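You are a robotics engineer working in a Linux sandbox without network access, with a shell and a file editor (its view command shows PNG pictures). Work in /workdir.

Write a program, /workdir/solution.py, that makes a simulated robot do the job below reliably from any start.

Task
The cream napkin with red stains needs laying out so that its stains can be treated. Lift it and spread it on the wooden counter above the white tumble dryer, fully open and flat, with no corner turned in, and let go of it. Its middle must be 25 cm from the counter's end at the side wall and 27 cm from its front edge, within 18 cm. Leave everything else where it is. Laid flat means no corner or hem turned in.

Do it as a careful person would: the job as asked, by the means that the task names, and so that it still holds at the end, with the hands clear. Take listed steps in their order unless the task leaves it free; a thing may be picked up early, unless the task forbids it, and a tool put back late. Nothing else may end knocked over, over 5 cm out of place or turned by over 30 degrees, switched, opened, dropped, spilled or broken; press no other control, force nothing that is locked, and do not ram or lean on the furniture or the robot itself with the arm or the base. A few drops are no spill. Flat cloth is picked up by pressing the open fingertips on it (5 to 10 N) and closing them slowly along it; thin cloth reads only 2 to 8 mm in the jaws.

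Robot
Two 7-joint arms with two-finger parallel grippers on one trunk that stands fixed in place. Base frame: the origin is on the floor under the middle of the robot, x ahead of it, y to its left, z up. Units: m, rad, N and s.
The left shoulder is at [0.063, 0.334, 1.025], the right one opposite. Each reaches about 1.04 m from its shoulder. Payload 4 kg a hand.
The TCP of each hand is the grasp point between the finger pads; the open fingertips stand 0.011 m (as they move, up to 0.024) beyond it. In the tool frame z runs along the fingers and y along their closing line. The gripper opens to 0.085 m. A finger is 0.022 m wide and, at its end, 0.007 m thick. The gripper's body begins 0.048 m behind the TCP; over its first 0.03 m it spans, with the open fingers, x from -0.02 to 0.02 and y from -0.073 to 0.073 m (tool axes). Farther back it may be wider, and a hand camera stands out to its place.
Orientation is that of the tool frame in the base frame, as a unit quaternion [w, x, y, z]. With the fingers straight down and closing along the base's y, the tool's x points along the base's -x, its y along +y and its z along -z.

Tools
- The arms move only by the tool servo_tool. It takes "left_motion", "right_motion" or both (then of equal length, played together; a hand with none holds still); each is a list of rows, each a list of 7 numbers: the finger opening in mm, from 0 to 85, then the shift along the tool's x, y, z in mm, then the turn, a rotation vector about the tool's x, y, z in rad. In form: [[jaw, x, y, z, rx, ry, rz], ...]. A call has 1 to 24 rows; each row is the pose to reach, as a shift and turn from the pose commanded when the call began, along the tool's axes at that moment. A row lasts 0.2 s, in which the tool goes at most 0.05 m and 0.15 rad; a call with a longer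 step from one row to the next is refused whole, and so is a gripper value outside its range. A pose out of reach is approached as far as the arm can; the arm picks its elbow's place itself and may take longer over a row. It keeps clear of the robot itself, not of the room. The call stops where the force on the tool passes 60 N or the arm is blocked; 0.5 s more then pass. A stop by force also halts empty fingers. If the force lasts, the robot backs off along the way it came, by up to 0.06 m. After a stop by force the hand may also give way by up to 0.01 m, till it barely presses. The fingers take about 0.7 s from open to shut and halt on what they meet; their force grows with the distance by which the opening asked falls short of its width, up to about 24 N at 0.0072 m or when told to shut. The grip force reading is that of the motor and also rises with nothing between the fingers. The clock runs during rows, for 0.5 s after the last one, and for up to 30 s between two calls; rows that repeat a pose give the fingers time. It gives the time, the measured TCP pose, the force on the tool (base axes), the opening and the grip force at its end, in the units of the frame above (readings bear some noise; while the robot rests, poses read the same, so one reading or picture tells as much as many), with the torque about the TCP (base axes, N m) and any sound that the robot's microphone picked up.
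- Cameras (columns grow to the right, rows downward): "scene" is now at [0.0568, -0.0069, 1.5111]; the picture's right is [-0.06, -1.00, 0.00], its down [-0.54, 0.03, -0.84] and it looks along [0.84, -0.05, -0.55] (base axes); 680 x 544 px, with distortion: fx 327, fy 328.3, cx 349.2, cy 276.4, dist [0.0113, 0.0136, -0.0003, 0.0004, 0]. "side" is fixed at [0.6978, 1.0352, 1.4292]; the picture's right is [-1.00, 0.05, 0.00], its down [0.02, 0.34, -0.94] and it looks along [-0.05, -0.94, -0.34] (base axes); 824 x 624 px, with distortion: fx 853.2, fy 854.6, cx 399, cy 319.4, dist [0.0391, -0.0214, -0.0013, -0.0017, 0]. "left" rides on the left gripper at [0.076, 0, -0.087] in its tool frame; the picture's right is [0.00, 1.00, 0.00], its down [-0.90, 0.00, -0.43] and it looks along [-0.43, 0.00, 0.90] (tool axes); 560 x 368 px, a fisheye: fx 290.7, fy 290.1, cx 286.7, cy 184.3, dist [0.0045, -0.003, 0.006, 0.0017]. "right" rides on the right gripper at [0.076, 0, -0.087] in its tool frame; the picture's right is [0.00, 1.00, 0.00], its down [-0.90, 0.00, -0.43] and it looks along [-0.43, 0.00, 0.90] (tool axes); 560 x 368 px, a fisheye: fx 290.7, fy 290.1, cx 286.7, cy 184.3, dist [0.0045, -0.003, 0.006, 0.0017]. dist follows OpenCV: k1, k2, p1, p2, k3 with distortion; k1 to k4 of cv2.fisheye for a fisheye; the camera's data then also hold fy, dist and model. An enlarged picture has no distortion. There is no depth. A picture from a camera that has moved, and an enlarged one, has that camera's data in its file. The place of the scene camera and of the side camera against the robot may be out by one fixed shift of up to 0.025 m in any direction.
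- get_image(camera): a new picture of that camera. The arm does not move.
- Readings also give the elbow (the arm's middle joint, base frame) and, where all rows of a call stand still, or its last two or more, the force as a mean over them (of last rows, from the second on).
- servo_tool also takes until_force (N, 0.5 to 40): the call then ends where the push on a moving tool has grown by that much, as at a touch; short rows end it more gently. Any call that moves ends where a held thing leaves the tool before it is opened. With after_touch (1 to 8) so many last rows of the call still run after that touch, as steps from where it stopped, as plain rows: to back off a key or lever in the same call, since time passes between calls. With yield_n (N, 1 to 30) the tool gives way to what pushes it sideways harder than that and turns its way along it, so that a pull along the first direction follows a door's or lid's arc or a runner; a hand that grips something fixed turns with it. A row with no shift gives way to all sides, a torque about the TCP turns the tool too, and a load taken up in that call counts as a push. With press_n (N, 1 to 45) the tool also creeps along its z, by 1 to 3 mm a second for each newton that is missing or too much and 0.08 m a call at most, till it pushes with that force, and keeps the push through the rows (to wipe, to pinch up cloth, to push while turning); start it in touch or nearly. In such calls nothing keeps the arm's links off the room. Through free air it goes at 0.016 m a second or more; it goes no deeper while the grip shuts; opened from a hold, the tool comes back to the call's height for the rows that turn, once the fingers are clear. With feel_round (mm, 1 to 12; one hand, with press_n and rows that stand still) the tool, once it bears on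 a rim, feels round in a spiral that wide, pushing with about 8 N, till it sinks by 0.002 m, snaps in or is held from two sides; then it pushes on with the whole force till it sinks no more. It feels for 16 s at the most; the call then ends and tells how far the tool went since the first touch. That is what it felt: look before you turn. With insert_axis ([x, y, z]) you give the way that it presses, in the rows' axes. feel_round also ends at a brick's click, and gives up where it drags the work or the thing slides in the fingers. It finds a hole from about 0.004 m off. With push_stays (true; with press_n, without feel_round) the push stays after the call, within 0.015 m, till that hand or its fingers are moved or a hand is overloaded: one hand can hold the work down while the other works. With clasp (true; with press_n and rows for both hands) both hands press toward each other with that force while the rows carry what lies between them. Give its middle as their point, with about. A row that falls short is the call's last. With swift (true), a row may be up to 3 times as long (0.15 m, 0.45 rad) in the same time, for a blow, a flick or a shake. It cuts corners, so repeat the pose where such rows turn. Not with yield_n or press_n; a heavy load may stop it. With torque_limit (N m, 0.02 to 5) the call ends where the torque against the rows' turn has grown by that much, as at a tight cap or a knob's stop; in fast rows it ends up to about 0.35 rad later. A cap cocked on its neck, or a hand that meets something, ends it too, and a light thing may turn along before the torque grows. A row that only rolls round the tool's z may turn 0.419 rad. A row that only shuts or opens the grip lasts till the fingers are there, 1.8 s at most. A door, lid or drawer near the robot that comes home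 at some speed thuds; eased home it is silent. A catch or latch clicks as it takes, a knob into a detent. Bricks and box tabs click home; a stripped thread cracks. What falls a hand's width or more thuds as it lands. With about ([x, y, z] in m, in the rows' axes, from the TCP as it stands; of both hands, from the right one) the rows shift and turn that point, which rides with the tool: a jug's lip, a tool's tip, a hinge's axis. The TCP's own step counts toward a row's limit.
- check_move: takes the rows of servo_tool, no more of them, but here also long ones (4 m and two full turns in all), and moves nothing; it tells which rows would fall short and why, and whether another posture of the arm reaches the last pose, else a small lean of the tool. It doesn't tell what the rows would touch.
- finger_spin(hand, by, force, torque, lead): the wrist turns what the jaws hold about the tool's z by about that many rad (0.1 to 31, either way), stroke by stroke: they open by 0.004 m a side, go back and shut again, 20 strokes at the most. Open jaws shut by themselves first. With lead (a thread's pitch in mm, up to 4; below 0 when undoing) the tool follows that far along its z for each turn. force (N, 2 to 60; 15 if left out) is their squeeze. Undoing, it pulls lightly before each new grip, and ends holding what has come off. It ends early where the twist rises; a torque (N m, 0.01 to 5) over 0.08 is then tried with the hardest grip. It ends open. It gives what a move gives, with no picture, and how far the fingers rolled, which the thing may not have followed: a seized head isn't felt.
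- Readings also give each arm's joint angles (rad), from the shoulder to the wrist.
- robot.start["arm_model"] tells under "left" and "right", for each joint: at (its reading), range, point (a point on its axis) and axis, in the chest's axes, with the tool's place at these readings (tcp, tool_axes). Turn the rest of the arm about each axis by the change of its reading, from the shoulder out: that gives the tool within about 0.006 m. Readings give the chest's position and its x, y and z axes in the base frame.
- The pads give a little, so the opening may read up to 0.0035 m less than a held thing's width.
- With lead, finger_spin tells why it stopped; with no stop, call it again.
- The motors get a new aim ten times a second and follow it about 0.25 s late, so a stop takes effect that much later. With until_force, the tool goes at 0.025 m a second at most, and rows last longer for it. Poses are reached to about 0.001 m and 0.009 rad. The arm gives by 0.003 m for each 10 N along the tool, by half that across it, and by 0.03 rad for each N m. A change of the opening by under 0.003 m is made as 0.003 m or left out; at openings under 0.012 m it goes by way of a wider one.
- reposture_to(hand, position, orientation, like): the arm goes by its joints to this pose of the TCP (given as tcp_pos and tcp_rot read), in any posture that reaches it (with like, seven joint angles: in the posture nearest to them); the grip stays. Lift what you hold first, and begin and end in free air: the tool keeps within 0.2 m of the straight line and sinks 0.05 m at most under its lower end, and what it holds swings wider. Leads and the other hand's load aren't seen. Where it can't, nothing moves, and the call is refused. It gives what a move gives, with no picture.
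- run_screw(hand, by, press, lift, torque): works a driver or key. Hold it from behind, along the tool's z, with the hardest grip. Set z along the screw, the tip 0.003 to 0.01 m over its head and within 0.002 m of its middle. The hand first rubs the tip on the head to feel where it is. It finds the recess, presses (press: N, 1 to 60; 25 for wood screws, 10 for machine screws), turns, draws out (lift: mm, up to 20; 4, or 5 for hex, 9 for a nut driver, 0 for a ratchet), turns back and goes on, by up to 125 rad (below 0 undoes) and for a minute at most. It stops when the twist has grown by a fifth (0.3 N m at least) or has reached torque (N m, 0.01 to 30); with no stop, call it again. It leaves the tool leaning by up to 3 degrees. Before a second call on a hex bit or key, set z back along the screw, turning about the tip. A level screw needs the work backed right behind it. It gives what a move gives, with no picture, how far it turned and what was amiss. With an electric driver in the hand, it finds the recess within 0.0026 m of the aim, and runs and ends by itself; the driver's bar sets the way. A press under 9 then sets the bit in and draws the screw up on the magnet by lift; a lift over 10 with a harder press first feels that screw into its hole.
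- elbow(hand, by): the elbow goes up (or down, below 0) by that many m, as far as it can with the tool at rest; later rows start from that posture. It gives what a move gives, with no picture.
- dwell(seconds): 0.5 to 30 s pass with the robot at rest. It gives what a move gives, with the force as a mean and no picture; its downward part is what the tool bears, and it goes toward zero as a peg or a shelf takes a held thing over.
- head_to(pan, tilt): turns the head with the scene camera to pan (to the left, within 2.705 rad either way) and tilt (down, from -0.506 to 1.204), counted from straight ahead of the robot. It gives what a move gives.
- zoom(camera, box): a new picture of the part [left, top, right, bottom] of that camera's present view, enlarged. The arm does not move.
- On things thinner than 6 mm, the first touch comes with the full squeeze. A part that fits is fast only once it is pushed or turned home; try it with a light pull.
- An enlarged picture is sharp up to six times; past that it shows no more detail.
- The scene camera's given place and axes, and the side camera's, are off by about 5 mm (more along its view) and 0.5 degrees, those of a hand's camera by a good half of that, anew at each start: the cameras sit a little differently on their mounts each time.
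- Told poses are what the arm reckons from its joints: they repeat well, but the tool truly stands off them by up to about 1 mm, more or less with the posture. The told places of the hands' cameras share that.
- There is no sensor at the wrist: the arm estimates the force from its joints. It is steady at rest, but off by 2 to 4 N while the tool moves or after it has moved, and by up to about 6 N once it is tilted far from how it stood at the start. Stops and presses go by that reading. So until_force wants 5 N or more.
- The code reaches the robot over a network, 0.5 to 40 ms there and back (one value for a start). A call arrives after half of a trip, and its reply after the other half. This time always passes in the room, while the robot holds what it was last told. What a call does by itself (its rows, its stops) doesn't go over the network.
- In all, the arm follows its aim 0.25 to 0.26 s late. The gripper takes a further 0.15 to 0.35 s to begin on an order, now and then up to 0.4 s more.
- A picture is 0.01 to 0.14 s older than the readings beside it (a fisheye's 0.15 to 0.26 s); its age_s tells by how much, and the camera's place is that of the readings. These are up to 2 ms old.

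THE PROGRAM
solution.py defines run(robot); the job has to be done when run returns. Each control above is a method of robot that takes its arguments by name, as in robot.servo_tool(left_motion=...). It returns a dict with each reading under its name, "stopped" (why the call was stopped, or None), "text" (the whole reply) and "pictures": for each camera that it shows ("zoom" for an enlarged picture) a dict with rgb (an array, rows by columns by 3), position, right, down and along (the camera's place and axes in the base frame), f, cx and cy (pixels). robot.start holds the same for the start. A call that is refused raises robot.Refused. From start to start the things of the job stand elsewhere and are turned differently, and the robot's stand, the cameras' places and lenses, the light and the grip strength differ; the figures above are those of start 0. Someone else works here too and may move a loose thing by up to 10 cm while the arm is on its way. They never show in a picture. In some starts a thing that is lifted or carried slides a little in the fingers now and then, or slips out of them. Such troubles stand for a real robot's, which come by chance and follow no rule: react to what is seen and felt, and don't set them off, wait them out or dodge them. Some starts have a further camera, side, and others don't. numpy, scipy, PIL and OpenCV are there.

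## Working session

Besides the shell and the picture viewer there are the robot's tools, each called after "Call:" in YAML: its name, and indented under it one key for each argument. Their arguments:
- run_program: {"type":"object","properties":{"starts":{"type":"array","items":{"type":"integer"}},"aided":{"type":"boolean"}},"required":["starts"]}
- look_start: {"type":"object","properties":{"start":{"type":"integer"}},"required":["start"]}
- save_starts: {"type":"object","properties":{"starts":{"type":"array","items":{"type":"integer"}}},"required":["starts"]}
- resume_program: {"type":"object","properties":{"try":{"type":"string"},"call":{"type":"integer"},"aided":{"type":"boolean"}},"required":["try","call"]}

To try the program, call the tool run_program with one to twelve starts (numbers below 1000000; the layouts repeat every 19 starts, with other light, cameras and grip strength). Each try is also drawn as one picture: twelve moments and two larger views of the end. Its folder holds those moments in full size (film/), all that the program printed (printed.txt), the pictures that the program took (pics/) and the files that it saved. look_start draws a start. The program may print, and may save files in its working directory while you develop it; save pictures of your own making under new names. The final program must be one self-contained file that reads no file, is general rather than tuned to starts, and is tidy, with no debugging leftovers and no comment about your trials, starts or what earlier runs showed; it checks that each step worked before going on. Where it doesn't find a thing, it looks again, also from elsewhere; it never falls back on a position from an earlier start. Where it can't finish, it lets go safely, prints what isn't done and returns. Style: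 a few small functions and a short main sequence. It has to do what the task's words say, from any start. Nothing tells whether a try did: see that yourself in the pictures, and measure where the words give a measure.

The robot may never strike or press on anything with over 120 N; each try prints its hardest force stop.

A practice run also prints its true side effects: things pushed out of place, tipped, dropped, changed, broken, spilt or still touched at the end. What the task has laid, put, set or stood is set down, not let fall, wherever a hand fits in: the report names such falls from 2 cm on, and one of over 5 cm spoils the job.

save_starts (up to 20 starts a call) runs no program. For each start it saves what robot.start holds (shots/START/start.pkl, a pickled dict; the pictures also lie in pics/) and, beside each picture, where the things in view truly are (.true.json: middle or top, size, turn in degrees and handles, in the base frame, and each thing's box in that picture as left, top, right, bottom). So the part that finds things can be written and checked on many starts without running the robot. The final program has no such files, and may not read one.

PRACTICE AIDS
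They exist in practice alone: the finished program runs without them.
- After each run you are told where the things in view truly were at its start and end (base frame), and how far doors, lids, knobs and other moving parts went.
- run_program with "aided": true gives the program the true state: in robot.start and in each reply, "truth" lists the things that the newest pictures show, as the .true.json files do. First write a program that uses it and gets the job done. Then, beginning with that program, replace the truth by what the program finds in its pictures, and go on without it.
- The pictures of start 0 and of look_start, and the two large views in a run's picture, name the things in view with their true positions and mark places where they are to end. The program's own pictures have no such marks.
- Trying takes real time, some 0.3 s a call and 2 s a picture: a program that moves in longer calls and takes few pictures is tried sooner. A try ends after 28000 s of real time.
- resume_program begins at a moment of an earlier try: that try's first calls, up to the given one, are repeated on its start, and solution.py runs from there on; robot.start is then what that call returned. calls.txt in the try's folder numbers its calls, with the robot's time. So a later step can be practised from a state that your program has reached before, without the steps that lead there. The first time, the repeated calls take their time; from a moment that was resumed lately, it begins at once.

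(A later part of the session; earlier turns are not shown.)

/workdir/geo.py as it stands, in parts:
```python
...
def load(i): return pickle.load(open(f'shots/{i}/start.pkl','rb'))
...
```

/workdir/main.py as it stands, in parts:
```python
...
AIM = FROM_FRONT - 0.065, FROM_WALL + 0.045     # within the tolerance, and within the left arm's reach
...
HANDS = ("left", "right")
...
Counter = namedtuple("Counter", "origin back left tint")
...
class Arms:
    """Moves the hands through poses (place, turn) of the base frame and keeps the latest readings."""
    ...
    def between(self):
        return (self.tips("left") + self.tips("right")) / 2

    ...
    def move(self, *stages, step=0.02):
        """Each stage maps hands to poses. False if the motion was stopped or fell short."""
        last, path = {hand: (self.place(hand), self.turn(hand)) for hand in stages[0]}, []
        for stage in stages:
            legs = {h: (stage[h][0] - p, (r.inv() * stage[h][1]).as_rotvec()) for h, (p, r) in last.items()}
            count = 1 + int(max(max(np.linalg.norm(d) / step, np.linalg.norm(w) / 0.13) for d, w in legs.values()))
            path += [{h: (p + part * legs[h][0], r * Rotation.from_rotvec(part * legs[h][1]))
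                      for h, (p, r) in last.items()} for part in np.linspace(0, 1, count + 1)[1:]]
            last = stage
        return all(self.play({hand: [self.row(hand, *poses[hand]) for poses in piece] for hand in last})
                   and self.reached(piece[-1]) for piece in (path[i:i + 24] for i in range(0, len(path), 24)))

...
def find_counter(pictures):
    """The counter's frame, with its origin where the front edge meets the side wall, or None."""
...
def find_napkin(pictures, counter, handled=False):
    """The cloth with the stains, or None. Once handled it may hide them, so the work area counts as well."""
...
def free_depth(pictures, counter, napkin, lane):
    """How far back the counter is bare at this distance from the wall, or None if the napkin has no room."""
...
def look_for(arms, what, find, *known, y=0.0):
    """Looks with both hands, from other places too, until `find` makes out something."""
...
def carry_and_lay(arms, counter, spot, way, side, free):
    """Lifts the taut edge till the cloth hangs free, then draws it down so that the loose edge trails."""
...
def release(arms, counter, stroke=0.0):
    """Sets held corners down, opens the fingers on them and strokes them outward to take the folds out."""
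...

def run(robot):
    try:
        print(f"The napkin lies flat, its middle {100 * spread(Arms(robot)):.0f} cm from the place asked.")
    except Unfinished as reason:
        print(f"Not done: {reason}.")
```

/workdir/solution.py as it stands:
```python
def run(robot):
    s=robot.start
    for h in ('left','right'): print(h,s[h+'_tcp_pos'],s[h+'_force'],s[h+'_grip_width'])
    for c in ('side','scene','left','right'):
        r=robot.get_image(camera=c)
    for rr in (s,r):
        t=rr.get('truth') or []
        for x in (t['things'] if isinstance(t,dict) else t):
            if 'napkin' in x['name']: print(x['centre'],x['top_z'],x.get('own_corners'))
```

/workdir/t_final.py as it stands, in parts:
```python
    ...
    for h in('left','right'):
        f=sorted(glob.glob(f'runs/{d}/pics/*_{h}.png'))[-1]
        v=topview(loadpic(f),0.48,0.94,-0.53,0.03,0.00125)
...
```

```bash
cd /workdir && cp main.py solution.py; ls runs/022_start6005/pics | grep png | tr '\n' ' '; python - <<'EOF'
import cv2,numpy as np,glob,json
d='runs/022_start6005/pics/'
def crop(cam,h):
    f=sorted(glob.glob(d+f'*_{cam}.png'))[-1]; im=cv2.imread(f)
    j=json.load(open(sorted(glob.glob('runs/021_start6005/pics/'+f'000_{cam}.json'))[0]))
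    r=np.array([0.9,-0.26,1.05])-j['position']; x,y,z=(r@np.array(j[a]) for a in('right','down','along'))
    u,v=j['f']*x/z+j['cx'],j['f']*y/z+j['cy']; s=int(j['f']*0.25/z)
    return cv2.resize(cv2.getRectSubPix(im,(2*s,2*s),(u,v)),(h,h),interpolation=cv2.INTER_CUBIC)
cv2.imwrite('view/a.png',np.hstack([crop('side',400),crop('scene',400)]))
EOF
echo; for r in 014_start11 014_start2 014_start5 016_start0 016_start1 019_start6; do grep -A3 'carry_and_lay servo' runs/$r/log.txt | sed -n '12,14p' | sed 's/ F .*//; s/.*open [0-9.]*//' | tr -d '\n'; echo; done
```

```text
034_side.png 035_scene.png 036_left.png 037_right.png 
 [[0.938, 0.031, 0.942], [0.94, 0.005, 1.131], [0.935, -0.248, 1.147], [1.012, -0.24, 0.922]]#24 [64.0] move<carry_and_lay servo_tool {} stop=None     l 0.637 -0.047 0.938
 [[0.92, -0.118, 0.936], [0.884, -0.141, 1.134], [0.859, -0.379, 1.154], [0.95, -0.406, 0.938]]#24 [66.6] move<carry_and_lay servo_tool {} stop=None     l 0.648 -0.156 0.939
 [[0.927, -0.171, 0.938], [0.864, -0.187, 1.142], [0.812, -0.435, 1.164], [0.895, -0.462, 0.937]]#24 [60.2] move<carry_and_lay servo_tool {} stop=None     l 0.608 -0.169 0.939
 [[0.922, -0.114, 0.933], [0.897, -0.176, 1.127], [0.872, -0.384, 1.144], [0.952, -0.402, 0.927]]#38 [91.9] move<carry_and_lay servo_tool {} stop=None     l 0.619 -0.156 0.940
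 [[0.892, -0.117, 0.94], [0.884, -0.138, 1.13], [0.854, -0.378, 1.155], [0.951, -0.395, 0.928]]#38 [84.8] move<carry_and_lay servo_tool {} stop=None     l 0.617 -0.147 0.939
 [[0.916, -0.091, 0.911], [0.901, -0.095, 1.157], [0.884, -0.336, 1.154], [0.925, -0.375, 0.922]]#24 [63.7] move<carry_and_lay servo_tool {} stop=None     l 0.614 -0.098 0.940
```

View /workdir/view/a.png

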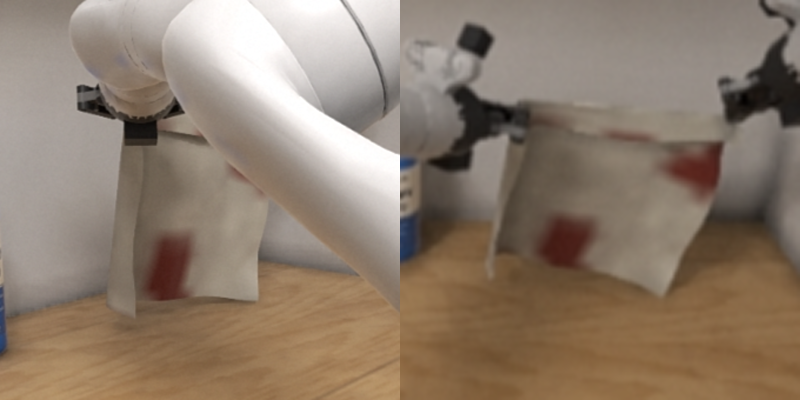

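```bash
cd /workdir && cat > mkres.py <<'EOF'
"""build a practice solution that goes on from a pinch of an earlier try: mkres.py TRY [split]"""
import sys,json,cv2,glob,numpy as np
import main as M
d=f'runs/{sys.argv[1]}/pics/'
def load(k):
    out={}
    for h in M.HANDS:
        f=sorted(glob.glob(d+f'*_{h}.png'))[k]; j=json.load(open(f[:-3]+'json')); j['rgb']=cv2.imread(f)[...,::-1].copy(); j['position']=np.array(j['position']); out[h]=j
    return out
c=M.find_counter(load(1)); n=M.find_napkin(load(2),c); free=M.free_depth(load(3),c,n,M.AIM[1])
print(c.origin,n.size,free)
src=open('main.py').read()
if len(sys.argv)>2: src=src.replace("path[i:i + 24] for i in range(0, len(path), 24)","path[i:i + %s] for i in range(0, len(path), %s)"%(sys.argv[2],sys.argv[2]))
src+=f'''
def run(robot):
    arms=Arms(robot); arms.jaw=dict.fromkeys(HANDS,0)
    c=Counter(np.array({[*map(float,c.origin[:2]),0.909]}),np.array({c.back.tolist()}),np.array({c.left.tolist()}),{ {h:tuple(map(float,t)) for h,t in c.tint.items()} })
    carry_and_lay(arms,c,AIM,1,{n.size},{free}); release(arms,c,0.028)
    print(look_for(arms,"x",find_napkin,c,True,y=arms.between()[1]).square)
'''
open('solution.py','w').write(src+open('dev.py').read())
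EOF
cat > hang.sh <<'EOF'
grep -A3 'carry_and_lay servo' $1/log.txt | grep -v '^--' | sed 's/ move<.*//; s/ slide<.*//; s/ F \([^ ]*\) \([^ ]*\) .* w / \2 w/; s/ el .*//; s/.*open [0-9.]*//; s/^ *//' | paste - - - - | tr '\t' ' ' | tr -d ','
EOF
python mkres.py 021_start6005 7
```

```text
[ 0.4778036 -0.5576712  0.906    ] 0.29758360169874953 0.6133300967381222
```

Call:
resume_program:
  try: "021_start6005"
  call: 20
  aided: true

```text
start 6005: the program ran to its end; ended at 91 s after 22 calls; force stops 0; side effects: none; picture: runs/023_start6005/film.png
truly, at the start (base frame, m): stained napkin middle [0.727, 0.254, 0.91], its own corners [[0.869, 0.425, 0.911], [0.568, 0.397, 0.911], [0.59, 0.094, 0.911], [0.892, 0.122, 0.911]], 100% lying open; folding space top [0.756, -0.316, 0.91], turned -92.0 degrees; tumble dryer program dial middle [0.506, -0.212, 0.776], turned to -0.0 degrees (shut 0.0, open 315.0); tumble dryer power button middle [0.508, -0.367, 0.76], slid to -0.0 (shut 0.0, open 0.002)
truly, at the end (base frame, m): stained napkin middle [0.69, -0.265, 0.911], its own corners [[0.853, -0.116, 0.911], [0.556, -0.105, 0.918], [0.533, -0.403, 0.913], [0.834, -0.419, 0.913]], 100% lying open; folding space top [0.756, -0.316, 0.91], turned -92.0 degrees
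truly, parts that move: tumble dryer program dial turns from 0 (shut) to 315 (open) degrees: -0 at the start, -0 to -0 on the way, -0 at the end; tumble dryer power button slides from 0 (shut) to 2 (open) mm: -0 at the start, -0 to -0 on the way, -0 at the end; iron heat dial turns from 0 (shut) to 270 (open) degrees: 0 at the start, 0 to 0 on the way, 0 at the end; tumble dryer water tank slides from 0 (shut) to 200 (open) mm: 0 at the start, 0 to 0 on the way, 0 at the end; laundry cupboard right door turns from 0 (shut) to 100 (open) degrees: 0 at the start, 0 to 0 on the way, 0 at the end; tumble dryer start button slides from 0 (shut) to 2 (open) mm: -0 at the start, -0 to -0 on the way, -0 at the end
0.9693135110672055
```

```bash
cd /workdir && cp main.py solution.py; bash hang.sh runs/023_start6005
```

```text
#1 [48.1] l 0.654 0.376 1.090 -0.1 w0.0019 r 0.656 0.116 1.089 2.1 w0.0016 [[0.807 0.435 0.911] [0.627 0.38 1.074] [0.635 0.107 1.048] [0.824 0.131 0.911]]
#2 [50.2] l 0.705 0.379 1.218 -1.3 w0.0019 r 0.694 0.111 1.216 1.7 w0.0016 [[0.741 0.438 0.974] [0.681 0.381 1.196] [0.681 0.108 1.17] [0.727 0.144 0.931]]
#3 [52.1] l 0.700 0.241 1.217 -1.4 w0.0019 r 0.690 -0.025 1.216 1.2 w0.0016 [[0.708 0.269 0.968] [0.677 0.242 1.195] [0.673 -0.03 1.172] [0.711 0.007 0.93]]
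#4 [54.1] l 0.694 0.102 1.218 -1.3 w0.0019 r 0.685 -0.162 1.218 1.4 w0.0016 [[0.683 0.112 0.969] [0.671 0.103 1.195] [0.665 -0.166 1.176] [0.707 -0.127 0.93]]
#5 [56.8] l 0.689 -0.034 1.216 -2.6 w0.0019 r 0.682 -0.297 1.221 2.1 w0.0016 [[0.692 0.007 0.971] [0.666 -0.034 1.193] [0.657 -0.301 1.181] [0.697 -0.268 0.932]]
#6 [58.4] l 0.685 -0.135 1.215 -0.7 w0.0019 r 0.680 -0.395 1.220 2.8 w0.0016 [[0.675 -0.112 0.969] [0.663 -0.135 1.191] [0.653 -0.397 1.183] [0.695 -0.367 0.931]]
#7 [60.4] l 0.816 -0.135 1.201 -1.8 w0.0019 r 0.807 -0.400 1.208 3.9 w0.0016 [[0.826 -0.105 0.962] [0.801 -0.141 1.172] [0.791 -0.402 1.164] [0.848 -0.368 0.926]]
#8 [62.1] l 0.893 -0.137 1.173 -4.6 w0.0019 r 0.884 -0.404 1.184 2.7 w0.0016 [[0.878 -0.125 0.939] [0.883 -0.149 1.143] [0.874 -0.406 1.138] [0.907 -0.374 0.911]]
#9 [64.9] l 0.784 -0.138 1.111 -1.7 w0.0019 r 0.776 -0.398 1.117 1.1 w0.0013 [[0.84 -0.124 0.911] [0.764 -0.139 1.085] [0.751 -0.4 1.079] [0.895 -0.385 0.912]]
#10 [67.0] l 0.685 -0.139 1.024 -0.7 w0.0019 r 0.678 -0.394 1.027 0.9 w0.0013 [[0.842 -0.126 0.911] [0.658 -0.135 1.005] [0.647 -0.402 0.995] [0.898 -0.386 0.913]]
#11 [68.9] l 0.611 -0.141 0.948 -1.9 w0.0019 r 0.602 -0.392 0.948 2.0 w0.0013 [[0.844 -0.125 0.91] [0.581 -0.134 0.935] [0.569 -0.405 0.919] [0.862 -0.403 0.913]]
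#12 [70.4] l 0.611 -0.141 0.938 -1.7 w0.0019 r 0.602 -0.392 0.938 0.5 w0.0013 [[0.844 -0.125 0.91] [0.582 -0.131 0.926] [0.569 -0.404 0.916] [0.862 -0.403 0.913]]
```

```bash
cd /workdir && cat main.py && cat mkres.py hang.sh dev.py
```

```text
"""Lift the stained napkin by two corners and spread it on the counter above the dryer."""
from collections import namedtuple

import cv2
import numpy as np
from scipy.spatial.transform import Rotation

FROM_FRONT, FROM_WALL, TOLERANCE = 0.27, 0.25, 0.18
AIM = FROM_FRONT - 0.065, FROM_WALL + 0.045     # within the tolerance, and within the left arm's reach
ROUNDS = 10

HANDS = ("left", "right")
SIDE = {"left": 1, "right": -1}
UP = np.array([0.0, 0.0, 1.0])
SHOULDER = {hand: np.array([0.063, 0.334 * SIDE[hand], 1.025]) for hand in HANDS}
WRIST_TO_TCP, TCP_TO_TIPS, WRIST_REACH, PINCH_REACH = 0.31, 0.026, 0.71, 0.93
INSET = 0.044       # from a corner's tip to the spot that is pinched, along the bisector
PINCH_MM = 40       # opening of the fingers where they meet the cloth
TAUT_N = 3          # pull that keeps the held edge straight
GIVE = 0.0007       # way by which each hand eases that pull by a newton

CELL = 0.002
GRID = np.stack(np.meshgrid(np.arange(0.25, 1.3, CELL), np.arange(-0.9, 1.0, CELL), indexing="ij"), -1)

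Counter = namedtuple("Counter", "origin back left tint")
Corner = namedtuple("Corner", "tip inward angle")
Napkin = namedtuple("Napkin", "middle size corners mask square")
Grip = namedtuple("Grip", "spots yaw way whole")        # way: 1 by the near edge, -1 by the far edge


class Unfinished(Exception):
    pass


def unit(vector):
    return vector / (np.linalg.norm(vector) + 1e-12)


def heading(vector):
    return np.degrees(np.arctan2(vector[1], vector[0]))


def to_base(counter, depth, along, height=0.0):
    return counter.origin + depth * counter.back + along * counter.left + height * UP


def to_counter(counter, points):
    """The points' distances from the front edge and from the side wall."""
    offsets = points[..., :2] - counter.origin[:2]
    return offsets @ counter.back[:2], offsets @ counter.left[:2]


def lane_ahead(counter):
    """The distance from the wall at which both arms reach best."""
    return to_counter(counter, np.zeros(3))[1] + 0.05


# ---------------------------------------------------------------- moving

def attitude(yaw, tilt):
    """The hand with its closing line level, its camera toward `yaw` and its fingers leaning that way."""
    return Rotation.from_euler("ZYZ", [yaw, 180 - tilt, 180], degrees=True)


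def shoulder_to_wrist(hand, place, turn):
    return place - turn.apply(WRIST_TO_TCP * UP) - SHOULDER[hand]


def overreach(hand, place, turn):
    return max(0, np.linalg.norm(shoulder_to_wrist(hand, place, turn)) - WRIST_REACH)


def reaching(hand, point, yaw):
    """The most upright pose in reach that has the fingertips at the point."""
    turns = (attitude(yaw, tilt) for tilt in range(8, 76))
    poses = ((point - turn.apply(TCP_TO_TIPS * UP), turn) for turn in turns)
    return min(poses, key=lambda pose: overreach(hand, *pose))


class Arms:
    """Moves the hands through poses (place, turn) of the base frame and keeps the latest readings."""

    def __init__(self, robot):
        self.robot, self.state = robot, robot.start
        self.jaw = dict.fromkeys(HANDS, 85)

    def place(self, hand):
        return np.array(self.state[hand + "_tcp_pos"])

    def turn(self, hand):
        return Rotation.from_quat(np.roll(self.state[hand + "_tcp_rot"], -1))

    def tips(self, hand):
        return self.place(hand) + self.turn(hand).apply(TCP_TO_TIPS * UP)

    def between(self):
        return (self.tips("left") + self.tips("right")) / 2

    def holding(self):
        return [hand for hand in HANDS if self.jaw[hand] == 0 and self.state[hand + "_grip_width"] > 0.001]

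    def reached(self, poses):
        return all(np.linalg.norm(self.place(hand) - place) < 0.025 and (self.turn(hand).inv() * turn).magnitude() < 0.2
                   for hand, (place, turn) in poses.items())

    def pictures(self, hands=HANDS):
        return {hand: self.robot.get_image(camera=hand)["pictures"][hand] for hand in hands}

    def row(self, hand, place, turn):
        to_tool = self.turn(hand).inv()
        return [float(value) for value in (self.jaw[hand], *to_tool.apply(place - self.place(hand)) * 1000,
                                           *(to_tool * turn).as_rotvec())]

    def play(self, rows, **options):
        try:
            self.state = self.robot.servo_tool(**{hand + "_motion": rows[hand] for hand in rows}, **options)
        except self.robot.Refused:
            return False
        return not self.state["stopped"]

    def move(self, *stages, step=0.02):
        """Each stage maps hands to poses. False if the motion was stopped or fell short."""
        last, path = {hand: (self.place(hand), self.turn(hand)) for hand in stages[0]}, []
        for stage in stages:
            legs = {h: (stage[h][0] - p, (r.inv() * stage[h][1]).as_rotvec()) for h, (p, r) in last.items()}
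            count = 1 + int(max(max(np.linalg.norm(d) / step, np.linalg.norm(w) / 0.13) for d, w in legs.values()))
            path += [{h: (p + part * legs[h][0], r * Rotation.from_rotvec(part * legs[h][1]))
                      for h, (p, r) in last.items()} for part in np.linspace(0, 1, count + 1)[1:]]
            last = stage
        return all(self.play({hand: [self.row(hand, *poses[hand]) for poses in piece] for hand in last})
                   and self.reached(piece[-1]) for piece in (path[i:i + 24] for i in range(0, len(path), 24)))

    def slide(self, shifts, count, jaw=None, **options):
        """Shifts hands in `count` even rows, while their fingers go evenly to the opening `jaw`."""
        rows = {hand: [self.row(hand, self.place(hand) + part * by, self.turn(hand))
                       for part in np.linspace(0, 1, count + 1)[1:]] for hand, by in shifts.items()}
        for hand in shifts if jaw is not None else ():
            for row, opening in zip(rows[hand], np.linspace(self.jaw[hand], jaw, count + 1)[1:]):
                row[0] = float(opening)
            rows[hand] += rows[hand][-1:] * 3
            self.jaw[hand] = jaw
        return self.play(rows, **options)

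    def swing(self, hand, pose):
        """Takes an empty hand to the pose by the joints, with the elbow up and so clear of the wall."""
        if not self.reached({hand: pose}):
            bearing = -SIDE[hand] * np.radians(heading(shoulder_to_wrist(hand, *pose)))
            try:
                self.state = self.robot.reposture_to(hand=hand, position=pose[0].tolist(),
                                                     orientation=np.roll(pose[1].as_quat(), 1).tolist(),
                                                     like=[bearing + 0.15, 0.4, 0.25, 1.2, 0, 1.2, 0])
            except self.robot.Refused:
                self.move({hand: pose})
        return self.reached({hand: pose})


# ---------------------------------------------------------------- seeing

def top_view(picture, height, grid):
    """A hand camera's picture on the level plane at `height`: log(R/G), log(G/B) and what is seen."""
    rays = np.dstack([grid, np.full(grid.shape[:2], height)]) - picture["position"]
    x, y, z = (rays @ np.asarray(picture[axis]) for axis in ("right", "down", "along"))
    radius = np.hypot(x, y) + 1e-9
    angle = np.arctan2(radius, z)
    scale = angle * np.polyval([*picture["dist"][::-1], 1], angle ** 2) / radius
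    columns, rows = picture["f"] * x * scale + picture["cx"], picture["fy"] * y * scale + picture["cy"]
    smooth = cv2.GaussianBlur(picture["rgb"].astype(np.float32), (0, 0), 0.8)
    bright = cv2.erode(smooth[..., 0], np.ones((3, 3))) > 0.3 * np.percentile(smooth[..., 0], 90)
    view = cv2.remap(np.dstack([smooth + 4, bright.astype(np.float32)]), columns.astype(np.float32),
                     rows.astype(np.float32), cv2.INTER_LINEAR, borderValue=(1, 1, 1, 0))
    return np.log(view[..., 0] / view[..., 1]), np.log(view[..., 1] / view[..., 2]), view[..., 3] > 0.99


def wood_tint(picture):
    """The wood is the most yellow of the large surfaces; its tint stands in for a white balance."""
    red, green, blue = cv2.blur(picture["rgb"].astype(np.float32) + 4, (5, 5)).T
    redness, yellowness = np.log(red / green), np.log(green / blue)
    wood = yellowness > np.percentile(yellowness, 90) - 0.08
    return np.median(redness[wood]), np.median(yellowness[wood])


def surfaces(picture, tint, height, grid=GRID):
    """Masks of wood, of cloth (cream or red) and of red stains on the grid."""
    redness, yellowness, seen = top_view(picture, height, grid)
    redness, yellowness = redness - tint[0], yellowness - tint[1]
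    stain = seen & (redness > 0.2) & (yellowness < -0.08)
    wood = seen & ~stain & (yellowness > -0.2)
    cloth = seen & ~wood & (yellowness > -0.39) & (redness > -0.33)
    return wood, cloth, stain


def best_patch(mask, weight, width):
    """The connected part of the mask, thin lines removed, that holds the most weight."""
    disc = cv2.getStructuringElement(cv2.MORPH_ELLIPSE, (width, width))
    count, labels = cv2.connectedComponents(cv2.morphologyEx(np.uint8(mask), cv2.MORPH_OPEN, disc))
    scores = np.bincount(labels[weight], minlength=count + 1)[1:]
    return (labels == 1 + np.argmax(scores)) & (scores.max() > 0)


def counter_height(pictures, tint):
    """The height at which both hands' views of the wood agree best."""
    def disagreement(height):
        views = [surfaces(pictures[hand], tint[hand], height, GRID[::2, ::2]) for hand in HANDS]
        (wood_a, cloth_a, _), (wood_b, cloth_b, _) = views
        return np.sum(wood_a & cloth_b | wood_b & cloth_a) / (1 + np.sum(wood_a & wood_b))
    rough = min(np.arange(0.74, 1.06, 0.02), key=disagreement)
    return min(rough + np.arange(-0.015, 0.016, 0.003), key=disagreement)


def find_counter(pictures):
    """The counter's frame, with its origin where the front edge meets the side wall, or None."""
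    tint = {hand: wood_tint(pictures[hand]) for hand in HANDS}
    height = counter_height(pictures, tint)
    wood, pale, _ = np.any([surfaces(pictures[hand], tint[hand], height) for hand in HANDS], 0)
    top = best_patch(wood, wood, 7)
    columns = np.flatnonzero(top.sum(0) * CELL > 0.1)
    if len(columns) * CELL < 0.5:
        return None
    front = GRID[top[:, columns].argmax(0), columns]
    dx, dy, x, y = cv2.fitLine(front.astype(np.float32), cv2.DIST_L1, 0, 1e-3, 1e-3).ravel()
    left = np.sign(dy) * np.array([dx, dy, 0.0])
    counter = Counter(np.array([x, y, height]), np.cross(left, UP), left, tint)
    depth, along = to_counter(counter, GRID)
    strip = (depth > 0.03) & (depth < 0.35)
    end = np.percentile(along[top & strip], 0.3)
    wall_in_view = np.mean(pale[strip & (abs(along - end + 0.03) < 0.01)]) > 0.5
    return counter._replace(origin=to_base(counter, 0, end)) if wall_in_view else None


def corners_of(mask, height, arm=0.04):
    """The sharp outward corners of the mask's outline, counter-clockwise."""
    cells = max(cv2.findContours(np.uint8(mask), cv2.RETR_EXTERNAL, cv2.CHAIN_APPROX_NONE)[0], key=len)[:, 0]
    ring = GRID[cells[:, 1], cells[:, 0]]
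    length = np.r_[0, np.cumsum(np.linalg.norm(np.diff(ring, axis=0), axis=1))]
    marks, n = np.arange(0, length[-1], CELL), int(arm / CELL)
    outline = np.c_[np.interp(marks, length, ring[:, 0]), np.interp(marks, length, ring[:, 1]), 0 * marks + height]
    ahead = np.roll(outline, -n, 0) - np.roll(outline, -(n // 3), 0)
    behind = np.roll(outline, n, 0) - np.roll(outline, n // 3, 0)
    angles = np.degrees(np.arctan2(np.cross(ahead, behind)[:, 2], np.sum(ahead * behind, 1))) % 360
    chord = np.linalg.norm(np.roll(outline, n, 0) - np.roll(outline, -n, 0), axis=1) + 1e-6 * marks
    sharpest = chord == np.min([np.roll(chord, i) for i in range(-n, n + 1)], 0)
    return [Corner(outline[i], unit(unit(ahead[i]) + unit(behind[i])), angles[i])
            for i in np.flatnonzero(sharpest & (angles < 130))]


def squareness(corners, middle, size):
    """Near 1 if the outline has four equal sides and all four corners fully out."""
    if len(corners) != 4:
        return 0.0
    tips = np.array([corner.tip for corner in corners])
    sides = np.linalg.norm(tips - np.roll(tips, 1, 0), axis=1)
    spokes = np.linalg.norm(tips - middle, axis=1) * np.sqrt(2)
    return min(sides.min() / sides.max(), spokes.min() / size)


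def find_napkin(pictures, counter, handled=False):
    """The cloth with the stains, or None. Once handled it may hide them, so the work area counts as well."""
    height, (depth, along) = counter.origin[2], to_counter(counter, GRID)
    views, work_area = [], handled & (depth < 0.33) & (along < lane_ahead(counter) + 0.18)
    for hand, picture in pictures.items():
        wood, cloth, stain = surfaces(picture, counter.tint[hand], height)
        cloth &= (depth > 0.004) & (depth < 0.56) & (along > 0.004)
        mask = best_patch(cloth, cloth & (stain | work_area), 5)
        size = np.sqrt(mask.sum()) * CELL
        if size > 0.07:
            middle, corners = np.r_[GRID[mask].mean(0), height], corners_of(mask, height)
            clear = wood[(cv2.dilate(np.uint8(mask), np.ones((7, 7))) > 0) & ~mask].mean()
            merit = clear - 0.3 * np.linalg.norm((middle - picture["position"])[:2])
            views.append((merit, clear, Napkin(middle, size, corners, mask, squareness(corners, middle, size))))
    if not views:
        return None
    _, clearest, best = max(views, key=lambda view: view[0])
    return best._replace(square=np.mean([napkin.square for _, clear, napkin in views if clear > clearest - 0.02]))


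def free_depth(pictures, counter, napkin, lane):
    """How far back the counter is bare at this distance from the wall, or None if the napkin has no room."""
    depth, along = to_counter(counter, GRID)
    wood = np.any([surfaces(pictures[hand], counter.tint[hand], counter.origin[2])[0] for hand in HANDS], 0)
    taken = cv2.morphologyEx(np.uint8(~wood & ~napkin.mask), cv2.MORPH_OPEN, np.ones((15, 15))) > 0
    free = depth[taken & (abs(along - lane) < 0.18) & (depth > 0.1)].min(initial=1.0)
    return free if free > 0.35 else None


def drift(picture, tint, napkin, spot, span=32, search=20):
    """How far a close view shows the cloth round a spot from where it was seen before."""
    i, j = np.round((spot[:2] - GRID[0, 0]) / CELL).astype(int)
    cells = np.arange(-span - search, span + search + 1)
    grid = GRID[0, 0] + CELL * np.stack(np.meshgrid(i + cells, j + cells, indexing="ij"), -1)
    wood, cloth, _ = surfaces(picture, tint, spot[2], grid)
    before = np.pad(napkin.mask, span)[i:i + 2 * span + 1, j:j + 2 * span + 1]
    fit = cv2.matchTemplate(np.float32(cloth) - wood, 2 * np.float32(before) - 1, cv2.TM_CCORR)
    return np.r_[CELL * (np.array(np.unravel_index(fit.argmax(), fit.shape)) - search), 0]


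def look_for(arms, what, find, *known, y=0.0):
    """Looks with both hands, from other places too, until `find` makes out something."""
    for x, dy in ((0.46, 0), (0.5, 0.2), (0.45, -0.2), (0.46, 0.4), (0.54, 0)):
        for hand in HANDS if y + dy > 0 else HANDS[::-1]:
            arms.swing(hand, (np.array([x, np.clip(y + dy, -0.1, 0.25) + 0.2 * SIDE[hand], 1.25]), attitude(0, 42)))
        found = find(arms.pictures(), *known)
        if found:
            return found
    raise Unfinished(f"{what} was not found")


# ---------------------------------------------------------------- handling the cloth

def hover(hand, grip):
    """The hand's pose above its spot: slanted to the edge, but less so the farther the arm is stretched."""
    arm = (grip.spots[hand] - SHOULDER[hand])[:2]
    limits = heading(arm) + np.array([-1, 1]) * np.interp(np.linalg.norm(arm), (0.62, 0.78), (55, 15))
    return reaching(hand, grip.spots[hand] + 0.06 * UP, np.clip(grip.yaw - 45 * SIDE[hand], *limits))


def has_room(hand, grip, counter):
    from_wall = to_counter(counter, SHOULDER[hand] + shoulder_to_wrist(hand, *hover(hand, grip)))[1]
    return from_wall > 0.11 and np.linalg.norm(grip.spots[hand] - SHOULDER[hand]) < PINCH_REACH


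def edge_grips(napkin, counter, side, laid):
    """Yields (cost, grip) for each edge of the outline: cheap if like a hem, dear if it was just laid."""
    is_open = napkin.size > 0.9 * side
    tried_twice = [grip.whole for grip in laid[-2:]] == [True, True]
    for a, b in zip(napkin.corners, napkin.corners[1:] + napkin.corners[:1]):
        across, length = unit(a.tip - b.tip) @ counter.left, np.linalg.norm(a.tip - b.tip) / side
        flaw = abs(1 - length) + sum(max(0, abs(corner.angle - 80) - 10) for corner in (a, b)) / 100
        way, whole = 1 if across > 0 else -1, is_open and across > 0.65 and flaw < 0.25 and not tried_twice
        just_laid = any(across * grip.way > 0.9 for grip in laid[-1:])
        spots = [corner.tip + (1 if is_open else 0.7) * INSET * corner.inward for corner in (a, b)[::way]]
        if length > 0.6:
            yield (0 if whole else flaw + np.interp(across, (-1, 0, 1), (0.1, 0.15, 0)) + just_laid,
                   Grip(dict(zip(HANDS, spots)), heading(way * (a.tip - b.tip)) - 90, way, whole))


def choose_grip(napkin, counter, side, laid):
    """The best edge that both hands can reach; failing that, the best corner for one hand."""
    grips = list(edge_grips(napkin, counter, side, laid))
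    grips += [(10 + corner.angle / 100 - corner.inward[0] + SIDE[hand] * corner.inward[1],
               Grip({hand: corner.tip + 0.7 * INSET * corner.inward}, 0, 1, False))
              for corner in napkin.corners for hand in HANDS]
    for _, grip in sorted(grips, key=lambda entry: entry[0]):
        if all(has_room(hand, grip, counter) for hand in grip.spots):
            return grip
    raise Unfinished("the napkin shows no corner within reach")


def touch(arms, counter, napkin, grip):
    """Sets the open fingertips on the cloth inside each corner. False if it is not where it was seen."""
    def drifts():
        return {hand: drift(picture, counter.tint[hand], napkin, grip.spots[hand])
                for hand, picture in arms.pictures(hands).items()}

    hands = sorted(grip.spots, key=lambda hand: -SIDE[hand] * napkin.middle[1])
    if not all(arms.swing(hand, hover(hand, grip)) for hand in hands):
        return False
    seen = drifts()
    if max(map(np.linalg.norm, seen.values())) > 0.025:
        return False
    arms.slide({hand: grip.spots[hand] + seen[hand] + 0.025 * UP - arms.tips(hand) for hand in hands}, 3, PINCH_MM)
    if any(arms.slide({hand: -0.075 * UP}, 22, until_force=5) for hand in hands):
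        return False
    if grip.whole:
        counter.origin[2] = min(arms.tips(hand)[2] for hand in hands)
    return (abs(counter.origin[2] - napkin.middle[2]) < 0.012
            and all(np.linalg.norm(now - seen[hand]) < 0.018 for hand, now in drifts().items()))


def pinch(arms, hands):
    """Shuts the fingers slowly while they press on the cloth. True if all of them then hold it."""
    still = dict.fromkeys(hands, 0 * UP)
    arms.slide(still, 4, press_n=7)
    if not arms.slide(still, 12, 0, press_n=7):
        arms.slide(still, 4, 0, press_n=7)
    arms.slide(dict.fromkeys(hands, 0.03 * UP), 4)
    return set(arms.holding()) == set(hands)


def half_span(arms):
    """Half the distance at which the hands keep the edge taut without tugging it out of the fingers."""
    edge = arms.tips("left") - arms.tips("right")
    pull = np.subtract(arms.state["right_force"], arms.state["left_force"]) @ unit(edge) / 2
    return np.linalg.norm(edge) / 2 - GIVE * max(0, pull - TAUT_N)


def carry_and_lay(arms, counter, spot, way, side, free):
    """Lifts the taut edge till the cloth hangs free, then draws it down so that the loose edge trails."""
    def stage(behind, along, height, right_yaw=10):
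        middle, half = to_base(counter, spot[0] + way * behind, along, height), half_span(arms) * counter.left
        return {hand: reaching(hand, middle + SIDE[hand] * half, heading(counter.back) + yaw)
                for hand, yaw in zip(HANDS, (-43, right_yaw))}

    source, lane = max(to_counter(counter, arms.between())[1], half_span(arms) + 0.17), spot[1]
    last = 0.065 - side / 2
    first = min(last + side + 0.03, free - 0.04 - spot[0] if way > 0 else spot[0] - 0.05)
    while first > 0 and any(overreach(hand, *pose) for hand, pose in stage(first, lane, side - 0.04).items()):
        first -= 0.005
    legs = [[(0, source, side - 0.01, np.interp(source, (0.35, 0.75), (10, 45)))],
            [(0, lane, side - 0.01)],
            [(first - 0.06, lane, side - 0.02), (first, lane, side - 0.04)],
            [(first - 0.005, lane, side - 0.055), (first - 0.1, lane, side - 0.1),
             (last + 0.02, lane, 0.04, 30), (last, lane, 0.025, 35), (last, lane, 0.003, 35)]]
    return all(arms.move(*(stage(*point) for point in leg)) and len(arms.holding()) == 2 for leg in legs)


def trail(arms, counter, hand, side):
    """Draws a cloth that hangs from one hand out along the counter, so that it does not fall in a heap."""
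    def stage(depth, outward, height):
        place = to_base(counter, depth, lane_ahead(counter) + SIDE[hand] * outward, height)
        return {hand: reaching(hand, place, heading(counter.back) - 35 * SIDE[hand])}

    other = HANDS[hand == "left"]
    arms.slide({other: 0.05 * SIDE[other] * counter.left - 0.1 * counter.back}, 4, 85)
    arms.swing(other, (np.array([0.46, 0.05 + 0.35 * SIDE[other], 1.25]), attitude(0, 42)))
    arms.move(stage(0.22, -0.1, 1.3 * side), stage(0.28, -0.19, 1.25 * side), stage(0.26, -0.12, 1.12 * side),
              stage(0.12, 0.2, 0.03))


def release(arms, counter, stroke=0.0):
    """Sets held corners down, opens the fingers on them and strokes them outward to take the folds out."""
    hands = arms.holding()
    if hands:
        arms.slide({hand: (counter.origin[2] + 0.003 - arms.tips(hand)[2]) * UP for hand in hands}, 12)
        arms.slide(dict.fromkeys(hands, 0 * UP), 4, press_n=4)
        arms.slide({hand: 0.004 * SIDE[hand] * counter.left for hand in hands}, 8, PINCH_MM - 4, press_n=4)
        arms.slide({hand: 0.35 * abs(stroke) * SIDE[hand] * counter.left - stroke * counter.back for hand in hands},
                   10, press_n=4)
    low = [hand for hand in HANDS if arms.tips(hand)[2] < counter.origin[2] + 0.1]
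    away = {hand: -(arms.turn(hand).apply(0.055 * UP) + 0.015 * counter.back) * (hand in low) for hand in HANDS}
    arms.slide(away, 4)
    arms.slide(away, 3, 85)


def lay_out(arms, counter, napkin, grip, side):
    """True once both hands have laid it: in its place by a whole hem, else in front of the robot to open it."""
    spot = AIM if grip.whole else (0.235 - 0.035 * grip.way, lane_ahead(counter))
    free = look_for(arms, "room for the napkin", free_depth, counter, napkin, spot[1])
    if touch(arms, counter, napkin, grip) and pinch(arms, grip.spots):
        if len(grip.spots) == 2 and carry_and_lay(arms, counter, spot, grip.way, side, free):
            release(arms, counter, 0.028 * grip.way)
            return True
        if len(arms.holding()) == 1:
            trail(arms, counter, arms.holding()[0], side)
    release(arms, counter)
    return False


def spread(arms):
    counter = look_for(arms, "the counter", find_counter)
    napkin = look_for(arms, "the napkin", find_napkin, counter)
    side, laid = napkin.size, []
    for _ in range(ROUNDS):
        grip = choose_grip(napkin, counter, side, laid)
        laid = laid + [grip] if lay_out(arms, counter, napkin, grip, side) else []
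        napkin = look_for(arms, "the napkin", find_napkin, counter, True, y=arms.between()[1])
        side = max(side, napkin.size)
        miss = np.linalg.norm(napkin.middle - to_base(counter, FROM_FRONT, FROM_WALL))
        if napkin.square > 0.935 and napkin.size > 0.9 * side and miss < TOLERANCE - 0.03:
            return miss
    raise Unfinished(f"the napkin does not lie flat in its place; its middle is {100 * miss:.0f} cm from it")


def run(robot):
    try:
        print(f"The napkin lies flat, its middle {100 * spread(Arms(robot)):.0f} cm from the place asked.")
    except Unfinished as reason:
        print(f"Not done: {reason}.")
"""build a practice solution that goes on from a pinch of an earlier try: mkres.py TRY [split]"""
import sys,json,cv2,glob,numpy as np
import main as M
d=f'runs/{sys.argv[1]}/pics/'
def load(k):
    out={}
    for h in M.HANDS:
        f=sorted(glob.glob(d+f'*_{h}.png'))[k]; j=json.load(open(f[:-3]+'json')); j['rgb']=cv2.imread(f)[...,::-1].copy(); j['position']=np.array(j['position']); out[h]=j
    return out
c=M.find_counter(load(1)); n=M.find_napkin(load(2),c); free=M.free_depth(load(3),c,n,M.AIM[1])
print(c.origin,n.size,free)
src=open('main.py').read()
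if len(sys.argv)>2: src=src.replace("path[i:i + 24] for i in range(0, len(path), 24)","path[i:i + %s] for i in range(0, len(path), %s)"%(sys.argv[2],sys.argv[2]))
src+=f'''
def run(robot):
    arms=Arms(robot); arms.jaw=dict.fromkeys(HANDS,0)
    c=Counter(np.array({[*map(float,c.origin[:2]),0.909]}),np.array({c.back.tolist()}),np.array({c.left.tolist()}),{ {h:tuple(map(float,t)) for h,t in c.tint.items()} })
    carry_and_lay(arms,c,AIM,1,{n.size},{free}); release(arms,c,0.028)
    print(look_for(arms,"x",find_napkin,c,True,y=arms.between()[1]).square)
'''
open('solution.py','w').write(src+open('dev.py').read())
grep -A3 'carry_and_lay servo' $1/log.txt | grep -v '^--' | sed 's/ move<.*//; s/ slide<.*//; s/ F \([^ ]*\) \([^ ]*\) .* w / \2 w/; s/ el .*//; s/.*open [0-9.]*//; s/^ *//' | paste - - - - | tr '\t' ' ' | tr -d ','


# ======== development wrapper
import time as _time
class _Log:
    def __init__(s,robot):
        s._r=robot; s.start=robot.start; s.Refused=robot.Refused; s.f=open('log.txt','w'); s.n=0; s.k=0; s.t=None
    def __getattr__(s,name):
        fn=getattr(s._r,name)
        def call(**kw):
            import sys
            who=[]; fr=sys._getframe(1)
            while fr and len(who)<9:
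                if fr.f_code.co_name not in('play','<genexpr>','<dictcomp>','<listcomp>','<lambda>','run','spread','lay_out','g') and 'solution' in fr.f_code.co_filename: who.append(fr.f_code.co_name)
                fr=fr.f_back
            s.n+=1
            try: r=fn(**kw)
            except Exception as e:
                s.f.write(f'#{s.n} {name} REFUSED {e}\n'); s.f.flush(); raise
            o={k:v for k,v in kw.items() if 'motion' not in k and k not in('like','orientation','position')}
            s.f.write(f"#{s.n} [{r.get('time_s',0):.1f}] {'<'.join(who)} {name} {o} stop={r['stopped']}\n")
            if name!='get_image':
                f=lambda v,n=3:' '.join(f'{x:.{n}f}' for x in v)
                for h in HANDS:
                    if name!='servo_tool' or h+'_motion' in kw:
                        s.f.write(f"     {h[0]} {f(r[h+'_tcp_pos'])} F {f(r[h+'_force'],1)} w {r[h+'_grip_width']} el {f(r[h+'_elbow'],2)} q {f(r[h+'_joint angles'],1)}\n")
                t=r.get('truth') or []
                for x in (t['things'] if isinstance(t,dict) else t):
                    if 'napkin' in x['name']: s.t=x; s.f.write(f"     T {x['centre']} top {x['top_z']} open {x.get('lies_open')} {x.get('own_corners')}\n")
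                for l in r['text'].split('\n'):
                    if 'sound' in l or 'heard' in l or 'short' in l: s.f.write('     ! '+l+'\n')
            s.f.flush(); return r
        return call
_note=[None]
def _wrap(name):
    fn=globals()[name]
    def g(*a,**k):
        r=fn(*a,**k)
        if isinstance(r,Napkin): txt=f"mid {r.middle.round(3)} size {r.size:.3f} sq {r.square:.3f} "+' '.join(f'{c.tip[:2].round(3)}/{heading(c.inward):.0f}/{c.angle:.0f}' for c in r.corners)
        elif isinstance(r,Grip): txt=f"{ {h:c[:2].round(3) for h,c in r.spots.items()} } yaw {r.yaw:.0f} way {r.way} whole {r.whole}"
        else: txt=repr(r)
        if name=='find_napkin':
            import pickle
            _note[0].k+=1; pickle.dump((a[0],tuple(a[1]),_note[0].t),open(f'final{_note[0].k:02d}.pkl','wb'))
        _note[0].f.write(f'   > {name}: {txt}\n'); _note[0].f.flush(); return r
    globals()[name]=g
for _n in ('find_counter','find_napkin','drift','touch','pinch','carry_and_lay','choose_grip','free_depth'):
    if _n in globals(): _wrap(_n)
_run=run
def run(robot):
    np.set_printoptions(precision=3,suppress=True,linewidth=250)
    _note[0]=_Log(robot); _run(_note[0])
```

```bash
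cd /workdir && ls runs | tail -20 && bash hang.sh runs/023_start6005 && cat runs/021_start6005/calls.txt | head -40
```

```text
020_start114
020_start115
020_start116
020_start117
020_start118
020_start2
021_start10009
021_start11010
021_start12011
021_start13012
021_start2001
021_start3002
021_start4003
021_start5004
021_start6005
021_start7006
021_start8007
021_start9008
022_start6005
023_start6005
#1 [48.1] l 0.654 0.376 1.090 -0.1 w0.0019 r 0.656 0.116 1.089 2.1 w0.0016 [[0.807 0.435 0.911] [0.627 0.38 1.074] [0.635 0.107 1.048] [0.824 0.131 0.911]]
#2 [50.2] l 0.705 0.379 1.218 -1.3 w0.0019 r 0.694 0.111 1.216 1.7 w0.0016 [[0.741 0.438 0.974] [0.681 0.381 1.196] [0.681 0.108 1.17] [0.727 0.144 0.931]]
#3 [52.1] l 0.700 0.241 1.217 -1.4 w0.0019 r 0.690 -0.025 1.216 1.2 w0.0016 [[0.708 0.269 0.968] [0.677 0.242 1.195] [0.673 -0.03 1.172] [0.711 0.007 0.93]]
#4 [54.1] l 0.694 0.102 1.218 -1.3 w0.0019 r 0.685 -0.162 1.218 1.4 w0.0016 [[0.683 0.112 0.969] [0.671 0.103 1.195] [0.665 -0.166 1.176] [0.707 -0.127 0.93]]
#5 [56.8] l 0.689 -0.034 1.216 -2.6 w0.0019 r 0.682 -0.297 1.221 2.1 w0.0016 [[0.692 0.007 0.971] [0.666 -0.034 1.193] [0.657 -0.301 1.181] [0.697 -0.268 0.932]]
#6 [58.4] l 0.685 -0.135 1.215 -0.7 w0.0019 r 0.680 -0.395 1.220 2.8 w0.0016 [[0.675 -0.112 0.969] [0.663 -0.135 1.191] [0.653 -0.397 1.183] [0.695 -0.367 0.931]]
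#7 [60.4] l 0.816 -0.135 1.201 -1.8 w0.0019 r 0.807 -0.400 1.208 3.9 w0.0016 [[0.826 -0.105 0.962] [0.801 -0.141 1.172] [0.791 -0.402 1.164] [0.848 -0.368 0.926]]
#8 [62.1] l 0.893 -0.137 1.173 -4.6 w0.0019 r 0.884 -0.404 1.184 2.7 w0.0016 [[0.878 -0.125 0.939] [0.883 -0.149 1.143] [0.874 -0.406 1.138] [0.907 -0.374 0.911]]
#9 [64.9] l 0.784 -0.138 1.111 -1.7 w0.0019 r 0.776 -0.398 1.117 1.1 w0.0013 [[0.84 -0.124 0.911] [0.764 -0.139 1.085] [0.751 -0.4 1.079] [0.895 -0.385 0.912]]
#10 [67.0] l 0.685 -0.139 1.024 -0.7 w0.0019 r 0.678 -0.394 1.027 0.9 w0.0013 [[0.842 -0.126 0.911] [0.658 -0.135 1.005] [0.647 -0.402 0.995] [0.898 -0.386 0.913]]
#11 [68.9] l 0.611 -0.141 0.948 -1.9 w0.0019 r 0.602 -0.392 0.948 2.0 w0.0013 [[0.844 -0.125 0.91] [0.581 -0.134 0.935] [0.569 -0.405 0.919] [0.862 -0.403 0.913]]
#12 [70.4] l 0.611 -0.141 0.938 -1.7 w0.0019 r 0.602 -0.392 0.938 0.5 w0.0013 [[0.844 -0.125 0.91] [0.582 -0.131 0.926] [0.569 -0.404 0.916] [0.862 -0.403 0.913]]
1 9.8 s reposture_to
2 19.2 s reposture_to
3 19.3 s get_image
4 19.3 s get_image
5 20.1 s get_image
6 20.1 s get_image
7 20.2 s get_image
8 20.3 s get_image
9 24.8 s reposture_to
10 28.4 s reposture_to
11 28.4 s get_image
12 28.4 s get_image
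13 30.2 s servo_tool
14 32.4 s servo_tool
15 34.5 s servo_tool
16 34.6 s get_image
17 34.6 s get_image
18 36.0 s servo_tool
19 44.7 s servo_tool
20 46.0 s servo_tool
21 50.2 s servo_tool
22 56.3 s servo_tool
23 57.4 s servo_tool
24 60.3 s servo_tool
25 65.3 s servo_tool
26 68.2 s servo_tool
27 69.5 s servo_tool
28 72.5 s servo_tool
29 75.0 s servo_tool
30 76.5 s servo_tool
31 79.0 s servo_tool
32 83.0 s reposture_to
33 86.2 s reposture_to
34 86.3 s get_image
35 86.3 s get_image
36 89.2 s reposture_to
37 90.9 s reposture_to
38 91.0 s get_image
39 91.0 s get_image
40 96.3 s reposture_to
```

```bash
cd /workdir && python - <<'E'
s=open('main.py').read()
old=s[s.index("    legs = [[(0, source"):s.index("    return all(arms.move(*(stage")]
new='''    legs = [[(0, source, side, np.interp(source, (0.35, 0.75), (10, 45)))],
            [(0, lane, side)],
            [(first - 0.02, lane, side)],
            [(first - 0.012, lane, side - 0.015)],
            [(first, lane, side - 0.04), (first - 0.005, lane, side - 0.055), (first - 0.1, lane, side - 0.1),
             (last + 0.02, lane, 0.04, 30), (last, lane, 0.025, 35), (last, lane, 0.003, 35)]]
'''
open('main.py','w').write(s.replace(old,new))
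E
python mkres.py 021_start6005
```

```text
[ 0.4778036 -0.5576712  0.906    ] 0.29758360169874953 0.6133300967381222
```

Call:
resume_program:
  try: "021_start6005"
  call: 20
  aided: true

```text
start 6005: the program ran to its end; ended at 87 s after 16 calls; force stops 0; side effects: none; picture: runs/024_start6005/film.png
truly, at the start (base frame, m): stained napkin middle [0.727, 0.254, 0.91], its own corners [[0.869, 0.425, 0.911], [0.568, 0.397, 0.911], [0.59, 0.094, 0.911], [0.892, 0.122, 0.911]], 100% lying open; folding space top [0.756, -0.316, 0.91], turned -92.0 degrees; tumble dryer program dial middle [0.506, -0.212, 0.776], turned to -0.0 degrees (shut 0.0, open 315.0); tumble dryer power button middle [0.508, -0.367, 0.76], slid to -0.0 (shut 0.0, open 0.002)
truly, at the end (base frame, m): stained napkin middle [0.689, -0.267, 0.913], its own corners [[0.819, -0.124, 0.914], [0.557, -0.106, 0.915], [0.533, -0.403, 0.914], [0.798, -0.386, 0.911]], 93% lying open; folding space top [0.756, -0.316, 0.91], turned -92.0 degrees
truly, parts that move: tumble dryer program dial turns from 0 (shut) to 315 (open) degrees: -0 at the start, -0 to -0 on the way, -0 at the end; tumble dryer power button slides from 0 (shut) to 2 (open) mm: -0 at the start, -0 to -0 on the way, -0 at the end; tumble dryer water tank slides from 0 (shut) to 200 (open) mm: 0 at the start, 0 to 0 on the way, 0 at the end; tumble dryer start button slides from 0 (shut) to 2 (open) mm: -0 at the start, -0 to -0 on the way, -0 at the end
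0.886346235127973
```

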